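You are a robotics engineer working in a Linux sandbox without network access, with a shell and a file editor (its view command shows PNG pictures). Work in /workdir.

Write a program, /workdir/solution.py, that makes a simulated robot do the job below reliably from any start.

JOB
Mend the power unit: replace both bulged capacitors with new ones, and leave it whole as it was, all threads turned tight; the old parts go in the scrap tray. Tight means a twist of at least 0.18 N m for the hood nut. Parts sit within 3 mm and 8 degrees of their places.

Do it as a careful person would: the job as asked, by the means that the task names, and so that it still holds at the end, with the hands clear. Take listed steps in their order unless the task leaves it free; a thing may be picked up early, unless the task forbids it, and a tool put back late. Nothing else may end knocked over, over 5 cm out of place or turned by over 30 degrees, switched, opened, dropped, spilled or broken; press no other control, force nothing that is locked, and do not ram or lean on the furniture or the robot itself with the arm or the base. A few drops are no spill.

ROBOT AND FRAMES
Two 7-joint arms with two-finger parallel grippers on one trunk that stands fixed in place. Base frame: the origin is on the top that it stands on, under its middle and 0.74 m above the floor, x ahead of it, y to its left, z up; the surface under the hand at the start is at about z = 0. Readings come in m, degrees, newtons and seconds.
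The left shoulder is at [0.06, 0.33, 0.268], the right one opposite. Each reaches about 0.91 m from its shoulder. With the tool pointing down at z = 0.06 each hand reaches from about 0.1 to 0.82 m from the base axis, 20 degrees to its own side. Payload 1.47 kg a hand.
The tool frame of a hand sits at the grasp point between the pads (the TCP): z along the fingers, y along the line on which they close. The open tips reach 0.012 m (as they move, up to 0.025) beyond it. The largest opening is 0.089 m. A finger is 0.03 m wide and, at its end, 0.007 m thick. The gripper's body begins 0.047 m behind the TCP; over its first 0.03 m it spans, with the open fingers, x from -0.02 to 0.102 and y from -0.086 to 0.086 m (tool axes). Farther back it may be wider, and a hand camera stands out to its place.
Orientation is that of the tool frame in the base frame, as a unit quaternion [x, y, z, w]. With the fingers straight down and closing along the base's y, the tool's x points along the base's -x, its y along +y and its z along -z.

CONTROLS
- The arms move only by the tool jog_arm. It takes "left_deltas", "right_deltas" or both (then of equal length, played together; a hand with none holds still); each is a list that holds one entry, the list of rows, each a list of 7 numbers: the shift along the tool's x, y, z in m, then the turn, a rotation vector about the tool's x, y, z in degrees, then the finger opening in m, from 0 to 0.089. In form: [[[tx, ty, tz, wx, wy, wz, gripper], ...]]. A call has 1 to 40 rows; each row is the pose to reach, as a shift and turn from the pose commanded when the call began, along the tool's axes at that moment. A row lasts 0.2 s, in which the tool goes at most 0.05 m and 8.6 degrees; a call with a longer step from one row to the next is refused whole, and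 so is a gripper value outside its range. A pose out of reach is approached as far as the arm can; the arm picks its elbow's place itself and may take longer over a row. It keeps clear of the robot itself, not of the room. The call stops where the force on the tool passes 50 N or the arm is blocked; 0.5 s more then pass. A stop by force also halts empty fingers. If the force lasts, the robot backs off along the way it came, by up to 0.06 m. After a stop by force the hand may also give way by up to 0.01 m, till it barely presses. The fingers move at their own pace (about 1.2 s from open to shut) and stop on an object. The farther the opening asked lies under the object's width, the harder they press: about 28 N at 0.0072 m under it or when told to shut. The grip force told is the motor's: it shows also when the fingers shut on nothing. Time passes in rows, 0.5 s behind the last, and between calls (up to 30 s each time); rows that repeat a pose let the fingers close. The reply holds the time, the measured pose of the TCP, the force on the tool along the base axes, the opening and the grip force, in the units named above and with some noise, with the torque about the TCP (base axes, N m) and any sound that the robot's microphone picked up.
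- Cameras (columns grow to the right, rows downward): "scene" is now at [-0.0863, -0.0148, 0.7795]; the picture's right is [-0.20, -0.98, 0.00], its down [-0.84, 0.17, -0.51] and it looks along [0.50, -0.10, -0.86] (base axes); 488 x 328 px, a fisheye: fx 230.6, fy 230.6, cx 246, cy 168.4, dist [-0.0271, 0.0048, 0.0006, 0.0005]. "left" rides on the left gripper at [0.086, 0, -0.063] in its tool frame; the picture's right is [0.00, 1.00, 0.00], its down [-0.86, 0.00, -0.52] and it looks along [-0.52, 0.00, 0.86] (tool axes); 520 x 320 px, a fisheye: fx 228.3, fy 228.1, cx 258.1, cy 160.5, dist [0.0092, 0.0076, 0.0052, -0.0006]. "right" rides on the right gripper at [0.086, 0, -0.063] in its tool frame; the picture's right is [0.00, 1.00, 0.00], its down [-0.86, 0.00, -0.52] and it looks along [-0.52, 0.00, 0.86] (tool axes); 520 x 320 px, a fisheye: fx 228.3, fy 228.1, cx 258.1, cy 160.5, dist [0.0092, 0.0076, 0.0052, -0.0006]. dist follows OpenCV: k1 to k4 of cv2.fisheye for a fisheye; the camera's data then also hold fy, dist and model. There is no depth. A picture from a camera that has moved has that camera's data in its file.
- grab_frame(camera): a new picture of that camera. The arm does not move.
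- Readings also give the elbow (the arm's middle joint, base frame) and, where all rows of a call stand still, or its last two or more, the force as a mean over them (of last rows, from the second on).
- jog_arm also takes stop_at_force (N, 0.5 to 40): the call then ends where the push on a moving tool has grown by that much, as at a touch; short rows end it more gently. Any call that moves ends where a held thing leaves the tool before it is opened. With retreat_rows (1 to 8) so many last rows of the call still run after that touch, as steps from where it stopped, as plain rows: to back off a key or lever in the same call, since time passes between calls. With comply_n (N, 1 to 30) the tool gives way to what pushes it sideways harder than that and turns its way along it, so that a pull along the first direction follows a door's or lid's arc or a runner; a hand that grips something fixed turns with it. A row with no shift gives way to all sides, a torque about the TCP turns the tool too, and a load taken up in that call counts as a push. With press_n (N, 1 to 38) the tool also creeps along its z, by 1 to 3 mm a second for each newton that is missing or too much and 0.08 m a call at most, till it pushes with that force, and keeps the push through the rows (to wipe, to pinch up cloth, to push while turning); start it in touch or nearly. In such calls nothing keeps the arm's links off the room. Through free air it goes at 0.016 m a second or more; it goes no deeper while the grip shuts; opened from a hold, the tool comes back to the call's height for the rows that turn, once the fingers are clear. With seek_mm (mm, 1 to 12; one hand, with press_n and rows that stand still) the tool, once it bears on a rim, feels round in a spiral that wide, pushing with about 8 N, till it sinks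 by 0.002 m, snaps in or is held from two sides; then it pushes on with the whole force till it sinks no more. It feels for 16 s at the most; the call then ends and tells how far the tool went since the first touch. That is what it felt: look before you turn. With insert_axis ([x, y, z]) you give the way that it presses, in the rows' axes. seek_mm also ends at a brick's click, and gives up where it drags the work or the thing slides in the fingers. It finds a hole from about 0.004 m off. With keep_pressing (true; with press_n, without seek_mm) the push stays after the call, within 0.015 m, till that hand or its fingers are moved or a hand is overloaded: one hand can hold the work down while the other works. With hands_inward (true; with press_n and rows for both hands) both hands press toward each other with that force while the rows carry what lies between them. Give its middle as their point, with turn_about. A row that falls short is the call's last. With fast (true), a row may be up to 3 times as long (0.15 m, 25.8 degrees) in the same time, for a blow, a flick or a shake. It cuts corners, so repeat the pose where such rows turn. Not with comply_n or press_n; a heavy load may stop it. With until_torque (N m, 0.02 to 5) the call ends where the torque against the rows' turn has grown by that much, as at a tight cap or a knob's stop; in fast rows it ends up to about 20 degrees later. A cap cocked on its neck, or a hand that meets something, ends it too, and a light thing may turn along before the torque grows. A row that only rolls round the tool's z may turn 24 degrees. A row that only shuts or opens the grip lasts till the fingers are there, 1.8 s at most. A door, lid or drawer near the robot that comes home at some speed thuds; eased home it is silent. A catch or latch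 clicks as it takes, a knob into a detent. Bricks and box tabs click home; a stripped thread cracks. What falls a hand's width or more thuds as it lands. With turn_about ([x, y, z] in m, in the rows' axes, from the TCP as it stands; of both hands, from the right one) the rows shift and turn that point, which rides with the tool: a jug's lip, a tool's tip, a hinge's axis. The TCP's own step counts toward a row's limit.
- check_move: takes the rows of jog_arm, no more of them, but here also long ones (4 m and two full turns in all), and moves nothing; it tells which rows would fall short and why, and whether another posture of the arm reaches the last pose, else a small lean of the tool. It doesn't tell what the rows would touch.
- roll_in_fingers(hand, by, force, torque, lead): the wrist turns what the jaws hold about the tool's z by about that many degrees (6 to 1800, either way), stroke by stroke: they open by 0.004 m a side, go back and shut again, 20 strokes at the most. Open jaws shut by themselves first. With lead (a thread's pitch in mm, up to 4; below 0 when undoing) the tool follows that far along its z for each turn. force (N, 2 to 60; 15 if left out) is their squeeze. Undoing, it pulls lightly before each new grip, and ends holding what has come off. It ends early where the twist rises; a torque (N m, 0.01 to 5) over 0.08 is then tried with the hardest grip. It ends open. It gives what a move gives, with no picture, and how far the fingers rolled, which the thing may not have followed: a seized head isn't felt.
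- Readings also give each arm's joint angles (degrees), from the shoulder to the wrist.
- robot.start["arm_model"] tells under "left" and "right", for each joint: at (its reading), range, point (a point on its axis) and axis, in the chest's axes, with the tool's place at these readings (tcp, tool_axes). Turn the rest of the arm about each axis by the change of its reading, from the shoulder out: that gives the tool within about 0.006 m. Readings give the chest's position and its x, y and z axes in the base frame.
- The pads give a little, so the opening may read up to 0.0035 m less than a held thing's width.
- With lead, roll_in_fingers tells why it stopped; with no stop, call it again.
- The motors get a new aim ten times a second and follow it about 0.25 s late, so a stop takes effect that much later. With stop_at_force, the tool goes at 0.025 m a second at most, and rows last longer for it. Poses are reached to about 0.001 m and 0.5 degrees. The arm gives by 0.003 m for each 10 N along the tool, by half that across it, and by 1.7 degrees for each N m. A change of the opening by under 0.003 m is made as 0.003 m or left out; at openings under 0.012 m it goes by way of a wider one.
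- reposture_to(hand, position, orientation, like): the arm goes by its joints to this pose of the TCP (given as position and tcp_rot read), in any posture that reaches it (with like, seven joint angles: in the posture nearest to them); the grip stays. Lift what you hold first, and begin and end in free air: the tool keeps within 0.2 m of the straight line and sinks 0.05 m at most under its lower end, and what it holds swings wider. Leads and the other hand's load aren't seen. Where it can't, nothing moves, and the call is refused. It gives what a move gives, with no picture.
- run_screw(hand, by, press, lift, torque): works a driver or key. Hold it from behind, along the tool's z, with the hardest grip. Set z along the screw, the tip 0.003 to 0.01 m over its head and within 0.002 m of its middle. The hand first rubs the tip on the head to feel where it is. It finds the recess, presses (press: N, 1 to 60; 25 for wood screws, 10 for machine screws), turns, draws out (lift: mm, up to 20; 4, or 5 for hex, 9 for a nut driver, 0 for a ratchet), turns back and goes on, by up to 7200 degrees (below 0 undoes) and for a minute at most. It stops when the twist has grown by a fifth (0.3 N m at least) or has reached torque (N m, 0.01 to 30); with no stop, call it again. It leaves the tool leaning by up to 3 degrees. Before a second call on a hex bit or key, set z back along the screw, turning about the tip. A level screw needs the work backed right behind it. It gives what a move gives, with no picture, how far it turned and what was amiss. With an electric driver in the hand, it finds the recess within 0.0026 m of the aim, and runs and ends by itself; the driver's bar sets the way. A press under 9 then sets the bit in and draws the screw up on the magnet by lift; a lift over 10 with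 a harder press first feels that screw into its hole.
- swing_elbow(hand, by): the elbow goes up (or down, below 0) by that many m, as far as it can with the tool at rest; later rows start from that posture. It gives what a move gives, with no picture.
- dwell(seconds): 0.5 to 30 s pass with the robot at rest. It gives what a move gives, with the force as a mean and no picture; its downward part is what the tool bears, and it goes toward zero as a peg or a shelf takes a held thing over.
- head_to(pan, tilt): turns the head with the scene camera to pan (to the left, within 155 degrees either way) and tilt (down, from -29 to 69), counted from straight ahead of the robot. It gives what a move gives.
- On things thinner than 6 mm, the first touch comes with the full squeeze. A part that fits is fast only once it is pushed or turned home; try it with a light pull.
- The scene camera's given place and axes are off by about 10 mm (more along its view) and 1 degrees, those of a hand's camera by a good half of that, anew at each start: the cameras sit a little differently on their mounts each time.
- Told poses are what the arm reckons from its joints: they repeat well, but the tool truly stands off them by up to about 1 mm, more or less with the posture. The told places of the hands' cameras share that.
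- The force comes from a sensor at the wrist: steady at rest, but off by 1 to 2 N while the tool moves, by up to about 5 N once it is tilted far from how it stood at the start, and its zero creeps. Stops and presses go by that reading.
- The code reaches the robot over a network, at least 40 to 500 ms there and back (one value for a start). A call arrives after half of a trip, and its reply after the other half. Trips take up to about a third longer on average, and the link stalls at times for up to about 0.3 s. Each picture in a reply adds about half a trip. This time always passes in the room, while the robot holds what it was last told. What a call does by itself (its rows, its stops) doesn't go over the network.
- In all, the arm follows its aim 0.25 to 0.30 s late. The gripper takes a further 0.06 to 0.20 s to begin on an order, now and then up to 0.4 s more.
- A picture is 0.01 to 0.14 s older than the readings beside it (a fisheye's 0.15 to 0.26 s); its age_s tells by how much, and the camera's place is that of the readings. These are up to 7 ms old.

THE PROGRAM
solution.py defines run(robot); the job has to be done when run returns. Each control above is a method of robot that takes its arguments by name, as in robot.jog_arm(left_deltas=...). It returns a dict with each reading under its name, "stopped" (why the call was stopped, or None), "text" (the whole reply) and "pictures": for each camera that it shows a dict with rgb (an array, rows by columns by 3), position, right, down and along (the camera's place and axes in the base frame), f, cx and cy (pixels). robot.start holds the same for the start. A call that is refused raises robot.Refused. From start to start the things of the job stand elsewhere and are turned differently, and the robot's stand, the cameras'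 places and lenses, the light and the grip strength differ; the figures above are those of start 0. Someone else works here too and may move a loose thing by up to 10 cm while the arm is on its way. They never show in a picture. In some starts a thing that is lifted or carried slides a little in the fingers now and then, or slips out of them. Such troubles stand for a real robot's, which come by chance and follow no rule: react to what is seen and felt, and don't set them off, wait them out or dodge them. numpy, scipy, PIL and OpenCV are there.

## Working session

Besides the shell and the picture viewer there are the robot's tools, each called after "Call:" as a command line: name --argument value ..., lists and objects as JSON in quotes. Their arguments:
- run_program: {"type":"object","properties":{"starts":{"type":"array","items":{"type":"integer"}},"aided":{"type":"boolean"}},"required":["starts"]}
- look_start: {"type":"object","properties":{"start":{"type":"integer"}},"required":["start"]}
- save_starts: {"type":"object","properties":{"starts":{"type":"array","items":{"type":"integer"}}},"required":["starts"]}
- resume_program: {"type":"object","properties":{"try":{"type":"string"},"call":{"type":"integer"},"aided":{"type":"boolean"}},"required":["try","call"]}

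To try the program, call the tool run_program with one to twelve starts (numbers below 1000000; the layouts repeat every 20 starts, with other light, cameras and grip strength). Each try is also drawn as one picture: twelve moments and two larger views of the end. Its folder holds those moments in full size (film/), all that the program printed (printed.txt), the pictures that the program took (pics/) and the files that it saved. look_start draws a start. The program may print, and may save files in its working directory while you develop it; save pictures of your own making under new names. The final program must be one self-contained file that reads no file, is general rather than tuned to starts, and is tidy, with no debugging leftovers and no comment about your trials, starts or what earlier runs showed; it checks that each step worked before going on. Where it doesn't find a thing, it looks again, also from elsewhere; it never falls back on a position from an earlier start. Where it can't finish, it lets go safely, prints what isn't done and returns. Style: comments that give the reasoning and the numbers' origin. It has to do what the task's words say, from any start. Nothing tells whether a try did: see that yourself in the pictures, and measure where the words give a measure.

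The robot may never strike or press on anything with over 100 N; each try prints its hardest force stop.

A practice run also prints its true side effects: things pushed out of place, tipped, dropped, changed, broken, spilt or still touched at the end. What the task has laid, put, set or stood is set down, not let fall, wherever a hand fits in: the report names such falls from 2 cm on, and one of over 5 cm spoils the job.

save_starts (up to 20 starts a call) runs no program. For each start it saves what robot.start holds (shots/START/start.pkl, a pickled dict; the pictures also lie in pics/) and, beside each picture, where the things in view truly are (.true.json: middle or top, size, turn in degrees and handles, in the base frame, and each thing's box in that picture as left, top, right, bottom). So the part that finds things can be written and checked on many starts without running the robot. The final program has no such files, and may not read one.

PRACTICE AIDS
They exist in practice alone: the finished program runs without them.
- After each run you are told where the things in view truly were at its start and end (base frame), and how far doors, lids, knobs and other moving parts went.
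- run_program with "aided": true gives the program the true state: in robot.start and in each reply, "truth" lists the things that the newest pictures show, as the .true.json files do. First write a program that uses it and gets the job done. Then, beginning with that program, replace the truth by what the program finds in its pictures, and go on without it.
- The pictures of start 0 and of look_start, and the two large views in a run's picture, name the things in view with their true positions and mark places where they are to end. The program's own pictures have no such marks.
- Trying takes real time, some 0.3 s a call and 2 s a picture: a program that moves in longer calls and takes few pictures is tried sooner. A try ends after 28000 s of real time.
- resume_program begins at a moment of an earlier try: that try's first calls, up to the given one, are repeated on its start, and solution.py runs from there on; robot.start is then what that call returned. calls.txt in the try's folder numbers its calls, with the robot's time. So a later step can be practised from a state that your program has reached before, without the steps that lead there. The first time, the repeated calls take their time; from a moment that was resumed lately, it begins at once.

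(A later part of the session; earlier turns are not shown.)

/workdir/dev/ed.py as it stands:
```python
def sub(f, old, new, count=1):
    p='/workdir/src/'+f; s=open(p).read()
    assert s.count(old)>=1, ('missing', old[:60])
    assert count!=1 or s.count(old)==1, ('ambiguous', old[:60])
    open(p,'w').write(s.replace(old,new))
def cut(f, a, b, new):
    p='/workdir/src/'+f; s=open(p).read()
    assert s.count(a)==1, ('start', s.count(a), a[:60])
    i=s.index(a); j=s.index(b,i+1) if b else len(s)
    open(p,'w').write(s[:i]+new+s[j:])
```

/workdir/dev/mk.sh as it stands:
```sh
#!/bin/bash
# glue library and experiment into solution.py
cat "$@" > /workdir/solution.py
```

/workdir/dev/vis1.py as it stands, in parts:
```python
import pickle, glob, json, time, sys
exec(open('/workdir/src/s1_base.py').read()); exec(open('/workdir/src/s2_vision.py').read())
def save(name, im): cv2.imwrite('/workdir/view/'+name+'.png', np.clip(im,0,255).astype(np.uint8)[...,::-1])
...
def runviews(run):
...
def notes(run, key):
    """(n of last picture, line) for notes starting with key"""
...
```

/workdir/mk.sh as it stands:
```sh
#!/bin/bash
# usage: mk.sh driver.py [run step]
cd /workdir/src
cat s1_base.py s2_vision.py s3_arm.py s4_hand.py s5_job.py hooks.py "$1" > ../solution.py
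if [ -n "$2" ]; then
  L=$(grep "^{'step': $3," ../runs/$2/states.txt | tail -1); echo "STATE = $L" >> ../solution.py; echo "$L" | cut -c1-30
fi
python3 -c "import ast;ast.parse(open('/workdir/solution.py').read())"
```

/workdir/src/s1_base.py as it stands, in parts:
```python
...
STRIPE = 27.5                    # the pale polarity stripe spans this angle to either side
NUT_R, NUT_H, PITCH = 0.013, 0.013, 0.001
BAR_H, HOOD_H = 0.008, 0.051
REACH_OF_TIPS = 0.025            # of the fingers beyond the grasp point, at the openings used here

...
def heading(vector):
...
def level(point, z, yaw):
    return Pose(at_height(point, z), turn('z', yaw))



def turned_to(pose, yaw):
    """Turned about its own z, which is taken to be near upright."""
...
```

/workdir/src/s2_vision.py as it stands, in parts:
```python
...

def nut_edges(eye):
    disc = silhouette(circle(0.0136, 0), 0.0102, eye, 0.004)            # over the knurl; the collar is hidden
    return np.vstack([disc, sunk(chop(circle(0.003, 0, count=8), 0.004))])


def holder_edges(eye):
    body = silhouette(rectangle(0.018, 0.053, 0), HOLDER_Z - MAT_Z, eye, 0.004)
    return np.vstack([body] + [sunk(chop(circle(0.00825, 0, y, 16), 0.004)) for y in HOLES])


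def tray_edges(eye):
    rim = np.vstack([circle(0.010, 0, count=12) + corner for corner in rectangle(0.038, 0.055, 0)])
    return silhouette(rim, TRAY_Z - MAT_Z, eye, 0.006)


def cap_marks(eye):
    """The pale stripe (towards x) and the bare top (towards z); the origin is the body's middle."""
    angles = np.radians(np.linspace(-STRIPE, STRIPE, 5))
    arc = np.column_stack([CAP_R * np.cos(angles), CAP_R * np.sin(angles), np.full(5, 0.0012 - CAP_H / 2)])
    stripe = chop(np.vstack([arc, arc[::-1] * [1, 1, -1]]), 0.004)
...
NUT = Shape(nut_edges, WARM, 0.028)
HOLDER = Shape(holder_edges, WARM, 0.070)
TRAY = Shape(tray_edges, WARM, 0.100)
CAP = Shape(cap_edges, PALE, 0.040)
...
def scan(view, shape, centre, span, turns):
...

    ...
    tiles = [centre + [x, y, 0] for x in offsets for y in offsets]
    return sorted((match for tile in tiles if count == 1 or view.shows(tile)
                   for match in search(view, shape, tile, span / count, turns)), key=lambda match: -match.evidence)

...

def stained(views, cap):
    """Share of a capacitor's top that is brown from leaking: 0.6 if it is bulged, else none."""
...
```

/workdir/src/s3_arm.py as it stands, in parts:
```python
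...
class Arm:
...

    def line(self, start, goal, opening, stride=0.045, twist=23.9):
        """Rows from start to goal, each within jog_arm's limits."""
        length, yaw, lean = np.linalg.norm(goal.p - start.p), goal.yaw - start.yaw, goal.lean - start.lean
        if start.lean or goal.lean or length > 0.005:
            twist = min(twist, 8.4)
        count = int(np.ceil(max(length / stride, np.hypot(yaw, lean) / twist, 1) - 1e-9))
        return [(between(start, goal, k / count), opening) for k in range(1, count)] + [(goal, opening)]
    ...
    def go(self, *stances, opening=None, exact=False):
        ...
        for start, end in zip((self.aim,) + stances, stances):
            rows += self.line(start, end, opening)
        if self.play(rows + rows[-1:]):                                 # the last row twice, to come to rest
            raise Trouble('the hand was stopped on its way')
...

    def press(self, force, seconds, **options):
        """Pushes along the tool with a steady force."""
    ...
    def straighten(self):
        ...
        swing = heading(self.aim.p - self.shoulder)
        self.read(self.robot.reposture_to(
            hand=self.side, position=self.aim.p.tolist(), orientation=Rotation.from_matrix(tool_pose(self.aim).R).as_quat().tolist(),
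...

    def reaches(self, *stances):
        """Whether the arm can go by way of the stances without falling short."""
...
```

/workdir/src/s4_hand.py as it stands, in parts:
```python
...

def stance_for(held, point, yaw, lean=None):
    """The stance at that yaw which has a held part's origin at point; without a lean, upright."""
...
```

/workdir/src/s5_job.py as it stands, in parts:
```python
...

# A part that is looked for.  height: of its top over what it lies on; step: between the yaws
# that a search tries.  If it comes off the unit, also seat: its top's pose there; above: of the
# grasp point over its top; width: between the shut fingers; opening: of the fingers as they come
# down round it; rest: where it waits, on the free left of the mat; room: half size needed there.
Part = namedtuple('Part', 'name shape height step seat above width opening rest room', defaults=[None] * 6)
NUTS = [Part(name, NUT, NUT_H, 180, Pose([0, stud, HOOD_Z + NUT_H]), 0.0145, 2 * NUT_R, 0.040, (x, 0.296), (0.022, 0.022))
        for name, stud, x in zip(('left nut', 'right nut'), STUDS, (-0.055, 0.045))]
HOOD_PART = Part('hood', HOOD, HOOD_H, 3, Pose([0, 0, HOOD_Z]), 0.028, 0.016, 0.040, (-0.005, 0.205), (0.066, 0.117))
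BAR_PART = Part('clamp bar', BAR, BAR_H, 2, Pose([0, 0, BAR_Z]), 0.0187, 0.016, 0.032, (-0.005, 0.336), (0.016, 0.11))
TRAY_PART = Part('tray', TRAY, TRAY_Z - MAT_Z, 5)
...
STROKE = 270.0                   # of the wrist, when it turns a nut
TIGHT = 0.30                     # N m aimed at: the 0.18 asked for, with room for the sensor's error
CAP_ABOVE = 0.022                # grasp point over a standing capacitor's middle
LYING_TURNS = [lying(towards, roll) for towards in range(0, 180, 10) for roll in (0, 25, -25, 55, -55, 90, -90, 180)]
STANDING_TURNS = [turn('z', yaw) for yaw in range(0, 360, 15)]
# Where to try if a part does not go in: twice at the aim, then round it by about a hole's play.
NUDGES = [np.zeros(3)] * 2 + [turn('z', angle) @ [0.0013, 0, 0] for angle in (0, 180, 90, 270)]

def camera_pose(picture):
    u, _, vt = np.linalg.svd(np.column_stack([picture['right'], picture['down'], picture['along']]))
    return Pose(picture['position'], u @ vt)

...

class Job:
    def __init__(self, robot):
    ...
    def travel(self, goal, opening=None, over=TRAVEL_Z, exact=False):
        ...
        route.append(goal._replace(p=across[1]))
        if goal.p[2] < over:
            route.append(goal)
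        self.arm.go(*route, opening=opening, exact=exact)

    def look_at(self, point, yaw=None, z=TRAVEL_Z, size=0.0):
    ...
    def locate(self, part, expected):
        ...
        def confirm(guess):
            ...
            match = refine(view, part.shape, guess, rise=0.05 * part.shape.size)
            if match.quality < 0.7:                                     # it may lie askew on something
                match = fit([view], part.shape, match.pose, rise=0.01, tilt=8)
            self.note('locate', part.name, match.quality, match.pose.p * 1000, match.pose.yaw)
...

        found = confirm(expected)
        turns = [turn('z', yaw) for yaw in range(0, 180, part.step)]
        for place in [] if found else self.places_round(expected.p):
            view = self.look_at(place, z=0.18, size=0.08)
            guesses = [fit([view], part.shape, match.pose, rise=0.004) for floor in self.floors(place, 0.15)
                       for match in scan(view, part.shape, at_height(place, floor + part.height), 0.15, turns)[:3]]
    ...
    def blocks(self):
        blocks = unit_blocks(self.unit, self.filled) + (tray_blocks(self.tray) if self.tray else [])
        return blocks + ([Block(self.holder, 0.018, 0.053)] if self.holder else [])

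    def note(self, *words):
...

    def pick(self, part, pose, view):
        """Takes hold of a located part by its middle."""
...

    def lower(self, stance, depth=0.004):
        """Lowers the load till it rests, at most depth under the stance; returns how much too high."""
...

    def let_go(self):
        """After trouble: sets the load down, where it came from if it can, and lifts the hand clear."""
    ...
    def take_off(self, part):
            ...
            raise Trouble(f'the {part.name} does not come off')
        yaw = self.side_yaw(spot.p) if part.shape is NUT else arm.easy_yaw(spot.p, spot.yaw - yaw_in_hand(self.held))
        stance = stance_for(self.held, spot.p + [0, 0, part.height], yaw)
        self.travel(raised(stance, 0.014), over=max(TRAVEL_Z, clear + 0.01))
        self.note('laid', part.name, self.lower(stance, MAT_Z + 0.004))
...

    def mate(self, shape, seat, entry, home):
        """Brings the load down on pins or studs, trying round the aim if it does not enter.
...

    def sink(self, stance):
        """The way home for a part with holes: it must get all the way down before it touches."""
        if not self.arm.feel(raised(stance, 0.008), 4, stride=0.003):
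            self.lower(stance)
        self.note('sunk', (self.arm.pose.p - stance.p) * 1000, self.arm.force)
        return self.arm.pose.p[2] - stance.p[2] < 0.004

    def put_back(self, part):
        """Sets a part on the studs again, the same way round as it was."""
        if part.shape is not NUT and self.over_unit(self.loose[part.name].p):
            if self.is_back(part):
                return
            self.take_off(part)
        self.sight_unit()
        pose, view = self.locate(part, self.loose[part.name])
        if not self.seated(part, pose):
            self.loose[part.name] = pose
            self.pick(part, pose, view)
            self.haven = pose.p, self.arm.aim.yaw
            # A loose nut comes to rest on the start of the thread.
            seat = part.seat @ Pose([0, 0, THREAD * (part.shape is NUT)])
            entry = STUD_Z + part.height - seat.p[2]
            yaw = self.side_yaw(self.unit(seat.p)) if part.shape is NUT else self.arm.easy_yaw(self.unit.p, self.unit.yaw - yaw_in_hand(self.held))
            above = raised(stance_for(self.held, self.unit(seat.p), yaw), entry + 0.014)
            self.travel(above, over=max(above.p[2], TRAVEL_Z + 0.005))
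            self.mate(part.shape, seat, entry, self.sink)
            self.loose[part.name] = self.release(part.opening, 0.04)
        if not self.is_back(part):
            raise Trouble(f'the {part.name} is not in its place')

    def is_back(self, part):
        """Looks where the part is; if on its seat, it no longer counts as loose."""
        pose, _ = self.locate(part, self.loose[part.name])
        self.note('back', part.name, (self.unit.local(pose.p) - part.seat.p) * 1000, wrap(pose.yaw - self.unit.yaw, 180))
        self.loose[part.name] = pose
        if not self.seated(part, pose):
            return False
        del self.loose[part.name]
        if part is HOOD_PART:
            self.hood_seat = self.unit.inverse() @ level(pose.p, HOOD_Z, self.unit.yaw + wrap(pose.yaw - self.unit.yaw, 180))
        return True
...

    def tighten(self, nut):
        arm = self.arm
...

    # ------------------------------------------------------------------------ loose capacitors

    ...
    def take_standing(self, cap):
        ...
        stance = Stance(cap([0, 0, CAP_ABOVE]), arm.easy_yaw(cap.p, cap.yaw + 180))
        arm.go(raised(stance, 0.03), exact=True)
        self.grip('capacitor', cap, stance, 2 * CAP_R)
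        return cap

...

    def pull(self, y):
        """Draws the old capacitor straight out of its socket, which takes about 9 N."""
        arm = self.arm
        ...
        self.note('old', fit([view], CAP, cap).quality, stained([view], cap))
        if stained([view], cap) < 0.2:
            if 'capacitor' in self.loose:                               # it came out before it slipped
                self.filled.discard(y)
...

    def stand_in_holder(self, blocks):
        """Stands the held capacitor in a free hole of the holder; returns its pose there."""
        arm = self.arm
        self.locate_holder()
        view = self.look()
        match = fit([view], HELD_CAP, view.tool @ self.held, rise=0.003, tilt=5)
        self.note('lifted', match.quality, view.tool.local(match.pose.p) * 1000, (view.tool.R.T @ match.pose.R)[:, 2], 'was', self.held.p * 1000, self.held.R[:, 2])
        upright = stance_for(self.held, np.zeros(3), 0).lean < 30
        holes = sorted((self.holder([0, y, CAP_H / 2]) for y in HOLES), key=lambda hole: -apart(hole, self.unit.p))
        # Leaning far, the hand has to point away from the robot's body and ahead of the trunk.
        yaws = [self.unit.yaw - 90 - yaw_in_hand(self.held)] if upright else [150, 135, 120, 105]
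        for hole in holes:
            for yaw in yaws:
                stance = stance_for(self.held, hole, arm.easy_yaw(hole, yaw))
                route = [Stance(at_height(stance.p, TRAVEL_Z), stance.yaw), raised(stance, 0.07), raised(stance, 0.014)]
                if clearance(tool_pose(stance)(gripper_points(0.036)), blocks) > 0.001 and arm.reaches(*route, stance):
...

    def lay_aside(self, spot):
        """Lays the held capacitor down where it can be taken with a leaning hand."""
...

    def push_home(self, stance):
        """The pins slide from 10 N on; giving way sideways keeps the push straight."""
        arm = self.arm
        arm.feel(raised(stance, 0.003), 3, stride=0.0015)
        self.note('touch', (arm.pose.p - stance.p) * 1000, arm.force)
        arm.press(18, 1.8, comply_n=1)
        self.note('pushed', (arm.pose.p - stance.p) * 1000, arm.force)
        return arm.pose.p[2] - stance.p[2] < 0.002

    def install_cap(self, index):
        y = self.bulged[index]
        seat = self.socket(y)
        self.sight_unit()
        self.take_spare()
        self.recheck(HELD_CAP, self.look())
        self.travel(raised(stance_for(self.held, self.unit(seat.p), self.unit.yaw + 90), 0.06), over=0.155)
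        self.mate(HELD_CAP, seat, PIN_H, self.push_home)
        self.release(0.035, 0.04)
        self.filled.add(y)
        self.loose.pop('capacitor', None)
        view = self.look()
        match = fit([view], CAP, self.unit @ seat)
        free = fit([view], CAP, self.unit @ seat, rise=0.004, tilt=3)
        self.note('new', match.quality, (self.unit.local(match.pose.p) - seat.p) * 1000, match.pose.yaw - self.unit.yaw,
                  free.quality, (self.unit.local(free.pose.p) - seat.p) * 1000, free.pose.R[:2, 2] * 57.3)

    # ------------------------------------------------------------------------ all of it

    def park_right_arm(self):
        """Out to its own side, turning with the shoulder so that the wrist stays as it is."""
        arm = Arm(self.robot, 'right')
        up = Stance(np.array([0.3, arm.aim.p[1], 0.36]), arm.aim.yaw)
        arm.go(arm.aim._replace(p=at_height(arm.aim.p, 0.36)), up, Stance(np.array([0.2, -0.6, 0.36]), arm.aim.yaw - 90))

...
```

View /workdir/view/a.png

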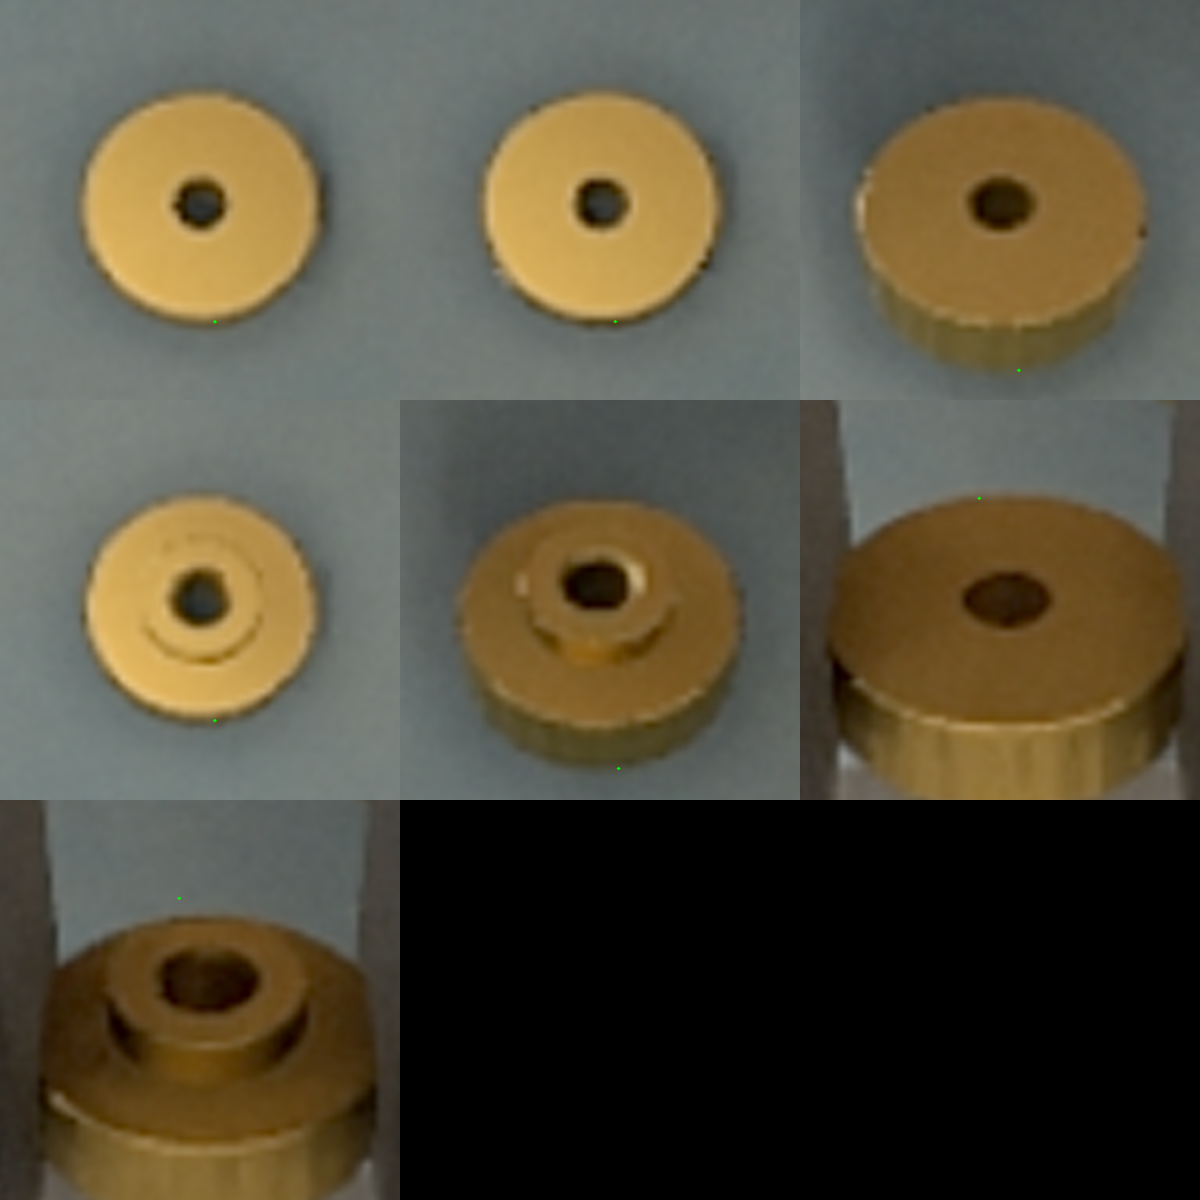

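```bash
cd /workdir; rm -rf src_bak2; cp -r src src_bak2; cat > dev/e1.py <<'E'
from ed import *
# ---- base
sub('s1_base.py',"NUT_R, NUT_H, PITCH = 0.013, 0.013, 0.001\n","NUT_R, NUT_H, PITCH = 0.013, 0.013, 0.001\nDISC_H = 0.010                   # of a nut's knurled disc; the rest of its height is a collar below\n")
sub('s1_base.py',"turn('z', yaw))\n\n\n\ndef turned_to","turn('z', yaw))\n\n\ndef turned_to")
# ---- vision
cut('s2_vision.py',"def nut_edges(eye):","def tray_edges",'''def nut_edges(eye):
    """The origin is the middle of its top.  The collar shows only from the side."""
    disc = silhouette(circle(0.0136, 0), DISC_H, eye, 0.004)            # over the knurl
    if eye[2] > 0.4 * np.linalg.norm(eye):
        return np.vstack([disc, sunk(chop(circle(0.003, 0, count=8), 0.004))])
    collar = silhouette(circle(0.007, -DISC_H), NUT_H - DISC_H, eye, 0.004)
    return np.vstack([disc, collar[collar[:, :, 2].mean(1) < -DISC_H - 0.001]])


def hole_edges(eye):
    return sunk(chop(circle(0.00825, 0, count=16), 0.004))


def holder_edges(eye):
    body = silhouette(rectangle(0.018, 0.053, 0), HOLDER_Z - MAT_Z, eye, 0.004)
    return np.vstack([body] + [hole_edges(eye) + [0, y, 0] for y in HOLES])


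''')
sub('s2_vision.py',"HOLDER = Shape(holder_edges, WARM, 0.070)\n","HOLDER = Shape(holder_edges, WARM, 0.088)       # with what may stand in it\nHOLE = Shape(hole_edges, WARM, 0.012)\n")
sub('s2_vision.py',"if count == 1 or view.shows(tile)\n","if view.shows(tile + rectangle(*[span / count / 2] * 2, 0)).any()\n")
sub('s2_vision.py',"def stained(views, cap):",'''def collar_shows(view, nut):
    """How sharply, in a slanting view, a collar breaks the smooth face that a flat nut turns up."""
    face = nut(np.vstack([circle(radius, 0) for radius in (0.006, 0.007, 0.008, 0.009)]))
    steep = np.linalg.norm(sample(view.gradient(WARM), view.pixels(face)), axis=-1)
    return np.percentile(steep, 85) / FAINT


def stained(views, cap):''')
# ---- arm
sub('s3_arm.py',"rows += self.line(start, end, opening)\n","rows += self.line(start, end, opening, 0.03 if self.holding else 0.045)\n")
sub('s3_arm.py',"def line(self, start, goal, opening, stride=0.045, twist=23.9):","def line(self, start, goal, opening, stride=0.045):")
sub('s3_arm.py',"""        if start.lean or goal.lean or length > 0.005:
            twist = min(twist, 8.4)
""","""        twist = 8.4 if start.lean or goal.lean or length > 0.005 else 23.9
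""")
sub('s3_arm.py',"    def press(self, force, seconds, **options):",'''    def descend(self, goal, exact=False):
        """Down to where the way should be free, slowly enough to stop if it is not."""
        if self.feel(goal, 8):
            raise Trouble('something is in the way')
        if exact:
            self.go(goal, exact=True)

    def press(self, force, seconds, **options):''')
cut('s3_arm.py',"        self.read(self.robot.reposture_to(","    def reaches",'''        orientation = Rotation.from_matrix(tool_pose(self.aim).R).as_quat().tolist()
        joints = [-float(swing), 0, 0, 135, 0, 55, float(wrap(self.aim.yaw - swing - 180))]
        try:
            self.read(self.robot.reposture_to(hand=self.side, position=self.aim.p.tolist(), orientation=orientation, like=joints))
        except self.robot.Refused:
            print('the elbow stays as it is')

''')
# ---- hand
sub('s4_hand.py',"def stance_for(held",'''def hood_blocks(hood):
    return [Block(hood, 0.063, 0.114), Block(hood @ Pose([0, 0, 0.020]), 0.008, 0.035)]


def stance_for(held''')
# ---- job
J='s5_job.py'
cut(J,"# A part that is looked for.","NUTS = ",'''# A part that is looked for.  height: of its top over what it lies on; step: between the yaws
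# that a search tries.  If it comes off the unit, also seat: its top's pose there; above: of the
# grasp point over its top; width: between the shut fingers; opening: of the fingers as they come
# down round it; rest: where it waits, on the free left of the mat; room: half size needed there;
# aside: of the grasp point towards the camera, so that the picture takes in the part's near end.
Part = namedtuple('Part', 'name shape height step seat above width opening rest room aside', defaults=[None] * 6 + [0.0])
''')
sub(J,"(-0.005, 0.336), (0.016, 0.11))","(-0.005, 0.336), (0.016, 0.11), 0.018)")
sub(J,"TIGHT = 0.30                     # N m aimed at: the 0.18 asked for, with room for the sensor's error\n",
"TIGHT = 0.24                     # N m read at the wrist: the 0.18 asked for, and thrice the reading's noise\n"
"LEANING_YAWS = (150, 135, 120, 105)          # leaning far, the hand must point away from the trunk\n")
sub(J,"class Job:",'''def at_rest(nut):
    """A nut that is let go ends on its rim or flat; from above, either face looks like its top."""
    if stands(nut):
        return level(nut.p, nut.p[2] + DISC_H * (nut.R[2, 2] < 0), nut.yaw)
    return Pose(nut.p, lying(heading(nut.R[:, 2])))


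class Job:''')
sub(J,"""        if goal.p[2] < over:
            route.append(goal)
        self.arm.go(*route, opening=opening, exact=exact)
""","""        if goal.p[2] > over - 0.012:
            self.arm.go(*route, goal, opening=opening, exact=exact)
        else:
            self.arm.go(*route, opening=opening)
            self.arm.descend(goal, exact)
""")
sub(J,"            if match.quality < 0.7:                                     # it may lie askew on something\n",
      "            if match.quality < 0.7 or not stands(guess):                # it may lie askew on something\n")
sub(J,"""        found = confirm(expected)
        turns = [turn('z', yaw) for yaw in range(0, 180, part.step)]
""","""        found = confirm(at_rest(expected) if part.shape is NUT else expected)
        turns = [turn('z', yaw) for yaw in range(0, 180, part.step)]
        turns += [lying(towards) for towards in range(0, 360, 15) if part.shape is NUT]
""")
sub(J,"guesses = [fit([view], part.shape, match.pose, rise=0.004) for floor","guesses = [fit([view], part.shape, match.pose, rise=0.004, tilt=0 if stands(match.pose) else 5) for floor")
sub(J,"        return blocks + ([Block(self.holder, 0.018, 0.053)] if self.holder else [])\n",
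"""        blocks += [] if HOOD_PART.name in self.loose else hood_blocks(self.unit @ self.hood_seat)
        return blocks + ([Block(self.holder, 0.018, 0.053)] if self.holder else [])
""")
cut(J,"    def pick(self, part, pose, view):","    def lower(",'''    def grip_yaw(self, part, pose):
        """Across a long part; round a flat nut, wherever the fingers have room."""
        arm = self.arm
        if part.shape is not NUT:
            return arm.easy_yaw(pose.p, pose.yaw + 90, 180)
        if not stands(pose):                                            # so that a lean will bring its top up
            yaw = heading(pose.R[:, 2]) + 180
            return arm.easy_yaw(pose.p, yaw, 360 if abs(wrap(yaw - arm.middle_yaw(pose.p))) < WRIST_RANGE else 180)
        yaws = [arm.easy_yaw(pose.p, self.side_yaw(pose.p) + more) for more in (0, 90, -90, 180, 45, -45)]
        return roomiest([(Stance(pose.p + [0, 0, part.above], yaw), part.opening) for yaw in yaws], self.blocks())[1].yaw

    def pick(self, part, pose, view):
        """Takes hold of a located part from above."""
        def grasp(pose, yaw):
            return Stance(pose.p + turn('z', yaw) @ [-part.aside, 0, part.above], yaw)

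        yaw = self.grip_yaw(part, pose)
        self.travel(raised(grasp(pose, yaw), 0.04), part.opening)
        close = self.look()
        match = triangulate([view, close], part.shape, pose)
        self.note('pick', part.name, match.quality, match.pose.p * 1000, match.pose.yaw, match.pose.R[:, 2], collar_shows(close, match.pose))
        # Someone may have moved it since the last picture.
        if fit([close], part.shape, match.pose).quality < 0.4 or match.quality < 0.5:
            raise Trouble(f'the {part.name} is no longer where it was seen')
        stance = grasp(match.pose, yaw if part.shape is NUT else yaw + wrap(match.pose.yaw - pose.yaw))
        pose = match.pose
        if part.shape is NUT and stands(pose) and collar_shows(close, pose) > 1:
            # Upside down.  The hand starts from a lean of -10 degrees, for it can only go to 72.
            stance = Stance(pose.p + turn('z', yaw) @ [0.004, 0, 0.0185], yaw, -10.0)
            pose = pose @ Pose([0, 0, -DISC_H], turn('x', 180))
        self.arm.go(raised(stance, 0.025), exact=True)
        self.grip(part.name, pose, stance, part.width)
        self.note('gripped', self.held.p * 1000)

''')
sub(J,"    def let_go(self):",'''    def lean_down(self, stances, blocks, opening):
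        """Sets the load down at the first of the stances that the hand has room and reach for."""
        arm = self.arm
        for stance in stances:
            route = [Stance(at_height(stance.p, TRAVEL_Z), stance.yaw), raised(stance, 0.07)]
            if clearance(tool_pose(stance)(gripper_points(opening)), blocks) > 0.001 and arm.reaches(*route, stance):
                self.travel(route[0])
                arm.go(route[1])
                arm.descend(raised(stance, 0.012), exact=True)
                self.note('stood', stance.yaw, self.lower(stance), arm.force)
                pose = self.release(opening, 0.07)
                arm.go(route[0])
                return pose
        raise Trouble(f'there is no room to set the {self.load} down')

    def let_go(self):''')
sub(J,"""        yaw = self.side_yaw(spot.p) if part.shape is NUT else arm.easy_yaw(spot.p, spot.yaw - yaw_in_hand(self.held))
        stance = stance_for(self.held, spot.p + [0, 0, part.height], yaw)
""","""        if part.shape is NUT:                                           # whichever way up it is
            stance = Stance(spot.p + [0, 0, part.height + part.above], self.side_yaw(spot.p), arm.aim.lean)
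        else:
            stance = stance_for(self.held, spot.p + [0, 0, part.height], arm.easy_yaw(spot.p, spot.yaw - yaw_in_hand(self.held)))
""")
cut(J,"    def sink(self, stance):","    def is_back(",'''    def sink(self, stance):
        """The way home for a part with holes; if it comes to bear on a stud, it feels round for it."""
        arm = self.arm
        if not arm.feel(raised(stance, 0.008), 4, stride=0.003):
            self.lower(stance)
        self.note('sunk', (arm.pose.p - stance.p) * 1000, arm.force)
        if arm.pose.p[2] - stance.p[2] > 0.003:
            arm.press(8, 0.4, seek_mm=3)
            self.note('sought', (arm.pose.p - stance.p) * 1000, arm.force)
        return arm.pose.p[2] - stance.p[2] < 0.003

    def tip_over(self, nut):
        """Turns the held nut by nearly a quarter, from its face to its rim or from there upright.

        At a lean of 72 degrees and 22 mm up, the fingertips and the motor just clear the mat."""
        arm = self.arm
        arm.go(arm.aim._replace(p=at_height(arm.aim.p, TRAVEL_Z)))
        spot = self.free_spot(self.site @ level([-0.14, -0.2], MAT_Z, 0), 0.03, 0.03)
        stances = [Stance(spot.p + [0, 0, 0.022], arm.easy_yaw(spot.p, yaw), 72.0) for yaw in LEANING_YAWS]
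        self.loose[nut.name] = self.lean_down(stances, self.blocks(), 0.036)

    def take_upright(self, part):
        """Picks a loose part up, the right way up; returns False if it is on its seat already."""
        for _ in range(6):
            pose, view = self.locate(part, self.loose[part.name])
            self.loose[part.name] = pose
            if self.seated(part, pose):
                return False
            self.pick(part, pose, view)
            if (self.arm.pose @ self.held).R[2, 2] > 0.7:
                self.haven = pose.p, self.arm.aim.yaw
                return True
            self.tip_over(part)
        raise Trouble(f'the {part.name} cannot be turned upright')

    def put_back(self, part):
        """Sets a part on the studs again, the same way round as it was."""
        if part.shape is not NUT and self.over_unit(self.loose[part.name].p):
            if self.is_back(part):
                return
            self.take_off(part)
        self.sight_unit()
        if self.take_upright(part):
            # A loose nut comes to rest on the start of the thread.
            seat = part.seat @ Pose([0, 0, THREAD * (part.shape is NUT)])
            entry = STUD_Z + part.height - seat.p[2]
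            above = raised(self.seat_stance(part.shape, seat), entry + 0.014)
            self.travel(above, over=max(above.p[2], TRAVEL_Z + 0.005))
            self.mate(part.shape, seat, entry, self.sink)
            self.loose[part.name] = self.release(part.opening, 0.04)
        if not self.is_back(part):
            raise Trouble(f'the {part.name} is not in its place')

''')
cut(J,"    def mate(self, shape, seat, entry, home):","    def sink(",'''    def seat_stance(self, shape, seat):
        """Where the hand is when its load sits on the seat, which is given in the unit's frame."""
        goal = self.unit @ seat
        yaw = self.side_yaw(goal.p) if shape is NUT else self.arm.easy_yaw(goal.p, goal.yaw - yaw_in_hand(self.held))
        return stance_for(self.held, goal.p, yaw)

    def mate(self, shape, seat, entry, home):
        """Brings the load down on pins or studs, aiming by a new picture at each try.

        entry: how far above its seat it first meets them; home(stance) makes the last of the
        way and tells whether it got there."""
        arm = self.arm
        for _ in range(4):
            arm.go(raised(self.seat_stance(shape, seat), entry + 0.006))
            view = self.look()
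            self.recheck(shape, view)
            if shape is not HOOD:                                       # the hood hides the unit
                self.check_unit(view)
            stance = self.seat_stance(shape, seat)
            arm.go(raised(stance, entry + 0.003), exact=True)
            if home(stance):
                return
            arm.feel(arm.aim._replace(p=at_height(arm.aim.p, stance.p[2] + entry + 0.006)), 25)
        raise Trouble(f'the {self.load} does not go in')

''')
cut(J,"# Where to try if a part does not go in","\n\ndef camera_pose","")
cut(J,"    def tighten(self, nut):","    # ------------------------------------------------------------------------ loose capacitors",'''    def run_down(self, nut):
        """Turns the nut on stroke by stroke; returns whether it came tight."""
        arm = self.arm
        point = self.straddle(nut) + [0, 0, 0.001]
        zero = arm.torque[2]
        for stroke in range(14):
            rows, end = self.wind_up(point, -1)
            if arm.play(rows) or abs(arm.width - nut.width) > 0.004:
                raise Trouble('the nut is not in the fingers')
            stopped = arm.play(arm.line(arm.aim, end, 0), until_torque=0.1)
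            self.note('stroke', stroke, arm.aim.yaw - end.yaw, arm.force, arm.torque)
            if stopped and arm.aim.yaw - end.yaw > 30:
                # A stop lets the wrist spring back, so the twist is read in small steps without
                # one.  It grows by 0.02 N m a degree, and the fingers slip at about 0.5 N m.
                twists = [0]
                while len(twists) < 13 and max(twists) < TIGHT + 0.06:
                    arm.play([(arm.aim._replace(yaw=arm.aim.yaw - 3), 0)] * 3)
                    twists.append(arm.torque[2] - zero)
                self.note('twists', zero, twists)
                if max(twists) > TIGHT:
                    return True
        return False

    def tighten(self, nut):
        """A crossed thread is tight too, so the fingertips then feel whether the nut is down."""
        arm = self.arm
        if nut.name in self.loose:
            self.put_back(nut)
        tight = self.run_down(nut)
        down = arm.aim._replace(p=at_height(arm.aim.p, HOOD_Z + NUT_H + REACH_OF_TIPS))
        arm.fingers(nut.opening)
        arm.go(raised(down, 0.010))
        arm.fingers(0.014)
        proud = self.lower(down)
        self.note('proud', proud * 1000)
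        arm.go(raised(down, 0.025))
        if not tight or proud > THREAD / 2:
            self.take_off(nut)
            raise Trouble(f'the {nut.name} did not run true on its thread')

''')
cut(J,"    def stand_in_holder(self, blocks):","    def lay_aside(",'''    def stand_in_holder(self, blocks):
        """Stands the held capacitor in a free hole of the holder; returns its pose there."""
        arm = self.arm
        view = self.locate_holder()
        holes = [self.holder @ Pose([0, y, 0]) for y in HOLES]
        self.note('holes', [fit([view], HOLE, hole).quality for hole in holes])
        holes = sorted((hole.p + [0, 0, CAP_H / 2] for hole in holes if fit([view], HOLE, hole).quality > 0.6),
                       key=lambda hole: -apart(hole, self.unit.p))
        upright = stance_for(self.held, np.zeros(3), 0).lean < 30
        yaws = [self.unit.yaw - 90 - yaw_in_hand(self.held)] if upright else LEANING_YAWS
        cap = self.lean_down([stance_for(self.held, hole, arm.easy_yaw(hole, yaw)) for hole in holes for yaw in yaws], blocks, 0.036)
        self.loose['capacitor'] = level(cap.p, holes[0][2], cap.yaw)
        return self.loose['capacitor']

''')
cut(J,"    def push_home(self, stance):","    # ------------------------------------------------------------------------ all of it",'''    def push_home(self, stance):
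        """The pins slide from 10 N on; if they bear on the socket's face, they feel round for it."""
        arm = self.arm
        arm.feel(raised(stance, 0.003), 3, stride=0.0015)
        self.note('touch', (arm.pose.p - stance.p) * 1000, arm.force)
        arm.press(18, 1.8, comply_n=1)
        self.note('pushed', (arm.pose.p - stance.p) * 1000, arm.force)
        if arm.pose.p[2] - stance.p[2] > 0.002:
            arm.press(18, 0.4, seek_mm=3)
            self.note('sought', (arm.pose.p - stance.p) * 1000, arm.force)
        return arm.pose.p[2] - stance.p[2] < 0.002

    def install_cap(self, index):
        y = self.bulged[index]
        seat = self.socket(y)
        self.sight_unit()
        if y in self.filled:                                            # an earlier try left it there askew
            self.pull(y, bulged=False)
            self.stand_in_holder(self.blocks())
        self.take_spare()
        self.recheck(HELD_CAP, self.look())
        self.travel(raised(self.seat_stance(HELD_CAP, seat), 0.06), over=0.155)
        self.arm.descend(raised(self.seat_stance(HELD_CAP, seat), PIN_H + 0.006))
        self.mate(HELD_CAP, seat, PIN_H, self.push_home)
        self.release(0.035, 0.04)
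        self.filled.add(y)
        self.loose.pop('capacitor', None)
        match = fit([self.look()], CAP, self.unit @ seat, rise=0.004, tilt=3)
        self.note('new', match.quality, (self.unit.local(match.pose.p) - seat.p) * 1000, match.pose.yaw - self.unit.yaw, match.pose.R[:2, 2] * 57.3)
        if match.quality < 0.35 or np.linalg.norm(self.unit.local(match.pose.p) - seat.p) > 0.004:
            raise Trouble('the new capacitor does not sit right')

''')
sub(J,'''    def pull(self, y):
        """Draws the old capacitor straight''','''    def pull(self, y, bulged=True):
        """Draws a capacitor straight''')
sub(J,"        if stained([view], cap) < 0.2:\n","        if bulged and stained([view], cap) < 0.2:\n")
sub(J,"""        arm.go(raised(stance, 0.03), exact=True)
        self.grip('capacitor', cap, stance, 2 * CAP_R)
        if arm.feel(raised(stance, 0.02), 25""","""        arm.descend(raised(stance, 0.03), exact=True)
        self.grip('capacitor', cap, stance, 2 * CAP_R)
        if arm.feel(raised(stance, 0.02), 25""")
E
cd dev && python3 e1.py && cd .. && cat > dev/t3.py <<'E'
exec(open('/workdir/dev/vis1.py').read())
for r in sorted(glob.glob('/workdir/runs/018_*')):
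    r=r.split('/')[-1]; vs=runviews(r); out=[]
    for n,l in notes(r,'* pick left nut')+notes(r,'* pick right nut'):
        p=np.array([float(x) for x in re.search(r'\[(.*)\]',l).group(1).split()])/1000
        out.append(round(float(collar_shows(vs[n],Pose(p))),2))
    hs=[]
    for n,l in notes(r,'* locate holder'):
        p=np.array([float(x) for x in re.search(r'\[(.*)\]',l).group(1).split()])/1000
        h=level(p,HOLDER_Z,float(l.split()[-1]))
        hs.append([round(float(fit([vs[n]],HOLE,h@Pose([0,y,0])).quality),2) for y in HOLES])
    print(r,out,hs)
E
python3 dev/t3.py
```

```text
018_start60 [] [[0.0, 0.98], [0.98, 0.98], [0.98, 0.98], [0.98, 0.98], [0.02, 0.97]]
018_start61 [0.18, 0.18, 1.76, 0.21] []
018_start62 [0.3, 0.26] []
018_start63 [0.16, 0.16, 0.18, 0.15, 0.17] []
018_start64 [0.29, 0.31] [[0.98, 0.98], [0.98, 0.98], [0.98, 0.98], [0.98, 0.98], [0.98, 0.98]]
018_start65 [] [[0.03, 0.97], [-0.0, 0.97], [-0.0, 0.97], [-0.0, 0.98], [0.01, 0.97], [0.98, 0.97], [0.98, 0.98]]
018_start66 [0.21, 0.27] [[0.98, 0.98], [0.98, 0.98], [0.98, 0.98], [0.98, 0.98], [0.98, 0.98], [0.98, 0.98], [0.98, 0.98], [0.98, 0.98]]
018_start67 [0.33, 0.39, 0.34, 0.36] [[0.98, 0.98], [0.98, 0.98], [0.98, 0.98], [0.98, 0.97]]
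018_start72 [0.32, 0.32, 0.36] [[0.0, 0.98], [0.98, 0.97], [0.98, 0.97], [0.98, 0.98]]
018_start75 [0.23, 0.25] [[0.98, 0.97], [0.98, 0.98], [0.98, 0.98], [0.98, 0.98], [0.98, 0.98], [0.98, 0.98]]
018_start76 [0.19, 0.21, 0.23, 0.2] [[0.98, 0.98], [0.98, 0.98], [0.98, 0.98], [0.98, 0.98]]
018_start78 [0.26, 0.26] [[0.98, 0.97], [0.98, 0.96], [0.98, 0.97], [0.98, 0.98], [0.98, 0.97]]
```

```bash
cd /workdir; python3 - <<'E'
import sys; sys.path.insert(0,'dev')
from ed import *
sub('s5_job.py',"[0.004, 0, 0.0185]","[-0.005, 0, 0.0185]")
sub('s5_job.py',"collar_shows(close, pose) > 1:","collar_shows(close, pose) > 0.85:")
E
cat > src/d_x.py <<'E'
_mate, _grip, _collar = Job.mate, Job.grip, collar_shows
def grip_x(self, name, pose, stance, width):
    _grip(self, name, pose, stance, width)
    shape = {'left nut': NUT, 'right nut': NUT, 'hood': HOOD, 'clamp bar': BAR, 'capacitor': HELD_CAP}[name]
    v = self.look(); g = v.tool @ self.held
    m = fit([v], shape, search(v, shape, g.p, 0.006, [g.R])[0].pose)
    self.note('REF', name, m.quality, v.tool.local(m.pose.p) * 1000, self.held.p * 1000)
def mate_x(self, shape, seat, entry, home):
    arm = self.arm
    trials = [(0, 0, 0), (2, 0, 0), (0, 2, 0), (-2, 0, 0), (0, -2, 0), (-2, 2, 0)]
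    if shape is HELD_CAP: trials += [(0, 0, 7), (1, 0, -12)]
    elif shape is not NUT: trials += [(0, 0, 0.7), (1, 1, -0.7)]
    for dx, dy, dyaw in trials:
        arm.go(raised(self.seat_stance(shape, seat), entry + 0.006))
        view = self.look(); self.recheck(shape, view)
        if shape is not HOOD: self.check_unit(view)
        st0 = self.seat_stance(shape, seat)
        R = tool_pose(st0).R
        st = Stance(st0.p + R @ [dx / 1000, dy / 1000, 0], st0.yaw + dyaw, st0.lean)
        arm.go(raised(st, entry + 0.003), exact=True)
        e0 = (arm.pose.p - raised(st, entry + 0.003).p) @ R * 1000; y0 = arm.measured(st.yaw).yaw - st.yaw; t0 = self.robot.t
        ok = home(st)
        self.note('TRIAL', self.load, (dx, dy, dyaw), ok, 'servo', e0[:2], y0, 'end', (arm.pose.p - st0.p) @ R * 1000, arm.measured(st.yaw).yaw - st0.yaw, arm.force, self.robot.t - t0)
        arm.feel(arm.aim._replace(p=at_height(arm.aim.p, st.p[2] + entry + 0.006)), 25)
    _mate(self, shape, seat, entry, home)
def body(job):
    global collar_shows
    Job.grip, Job.mate = grip_x, mate_x
    g = START % 3
    if g == 0:
        do_steps(job, [0, 1, 2, 3])
        count = [0]
        def fake(view, nut):
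            count[0] += 1
            return 2.0 if count[0] <= 2 else _collar(view, nut)
        collar_shows = fake
        do_steps(job, [13, 14, 15, 16, 17])
    elif g == 1:
        do_steps(job, [0, 1, 2, 3, 4, 5, 11, 12, 17])
    else:
        do_steps(job, [0, 1, 2, 3, 4, 5, 6])
        for y in job.bulged:
            def again():
                job.sight_unit(); job.pull(y); job.mate(HELD_CAP, job.socket(y), PIN_H, job.push_home); job.release(0.035, 0.04); job.filled.add(y)
            job.attempt(again, tries=1)
def run(robot): dev_run(robot, body)
E
./mk.sh d_x.py
```

```text
(no output)
```

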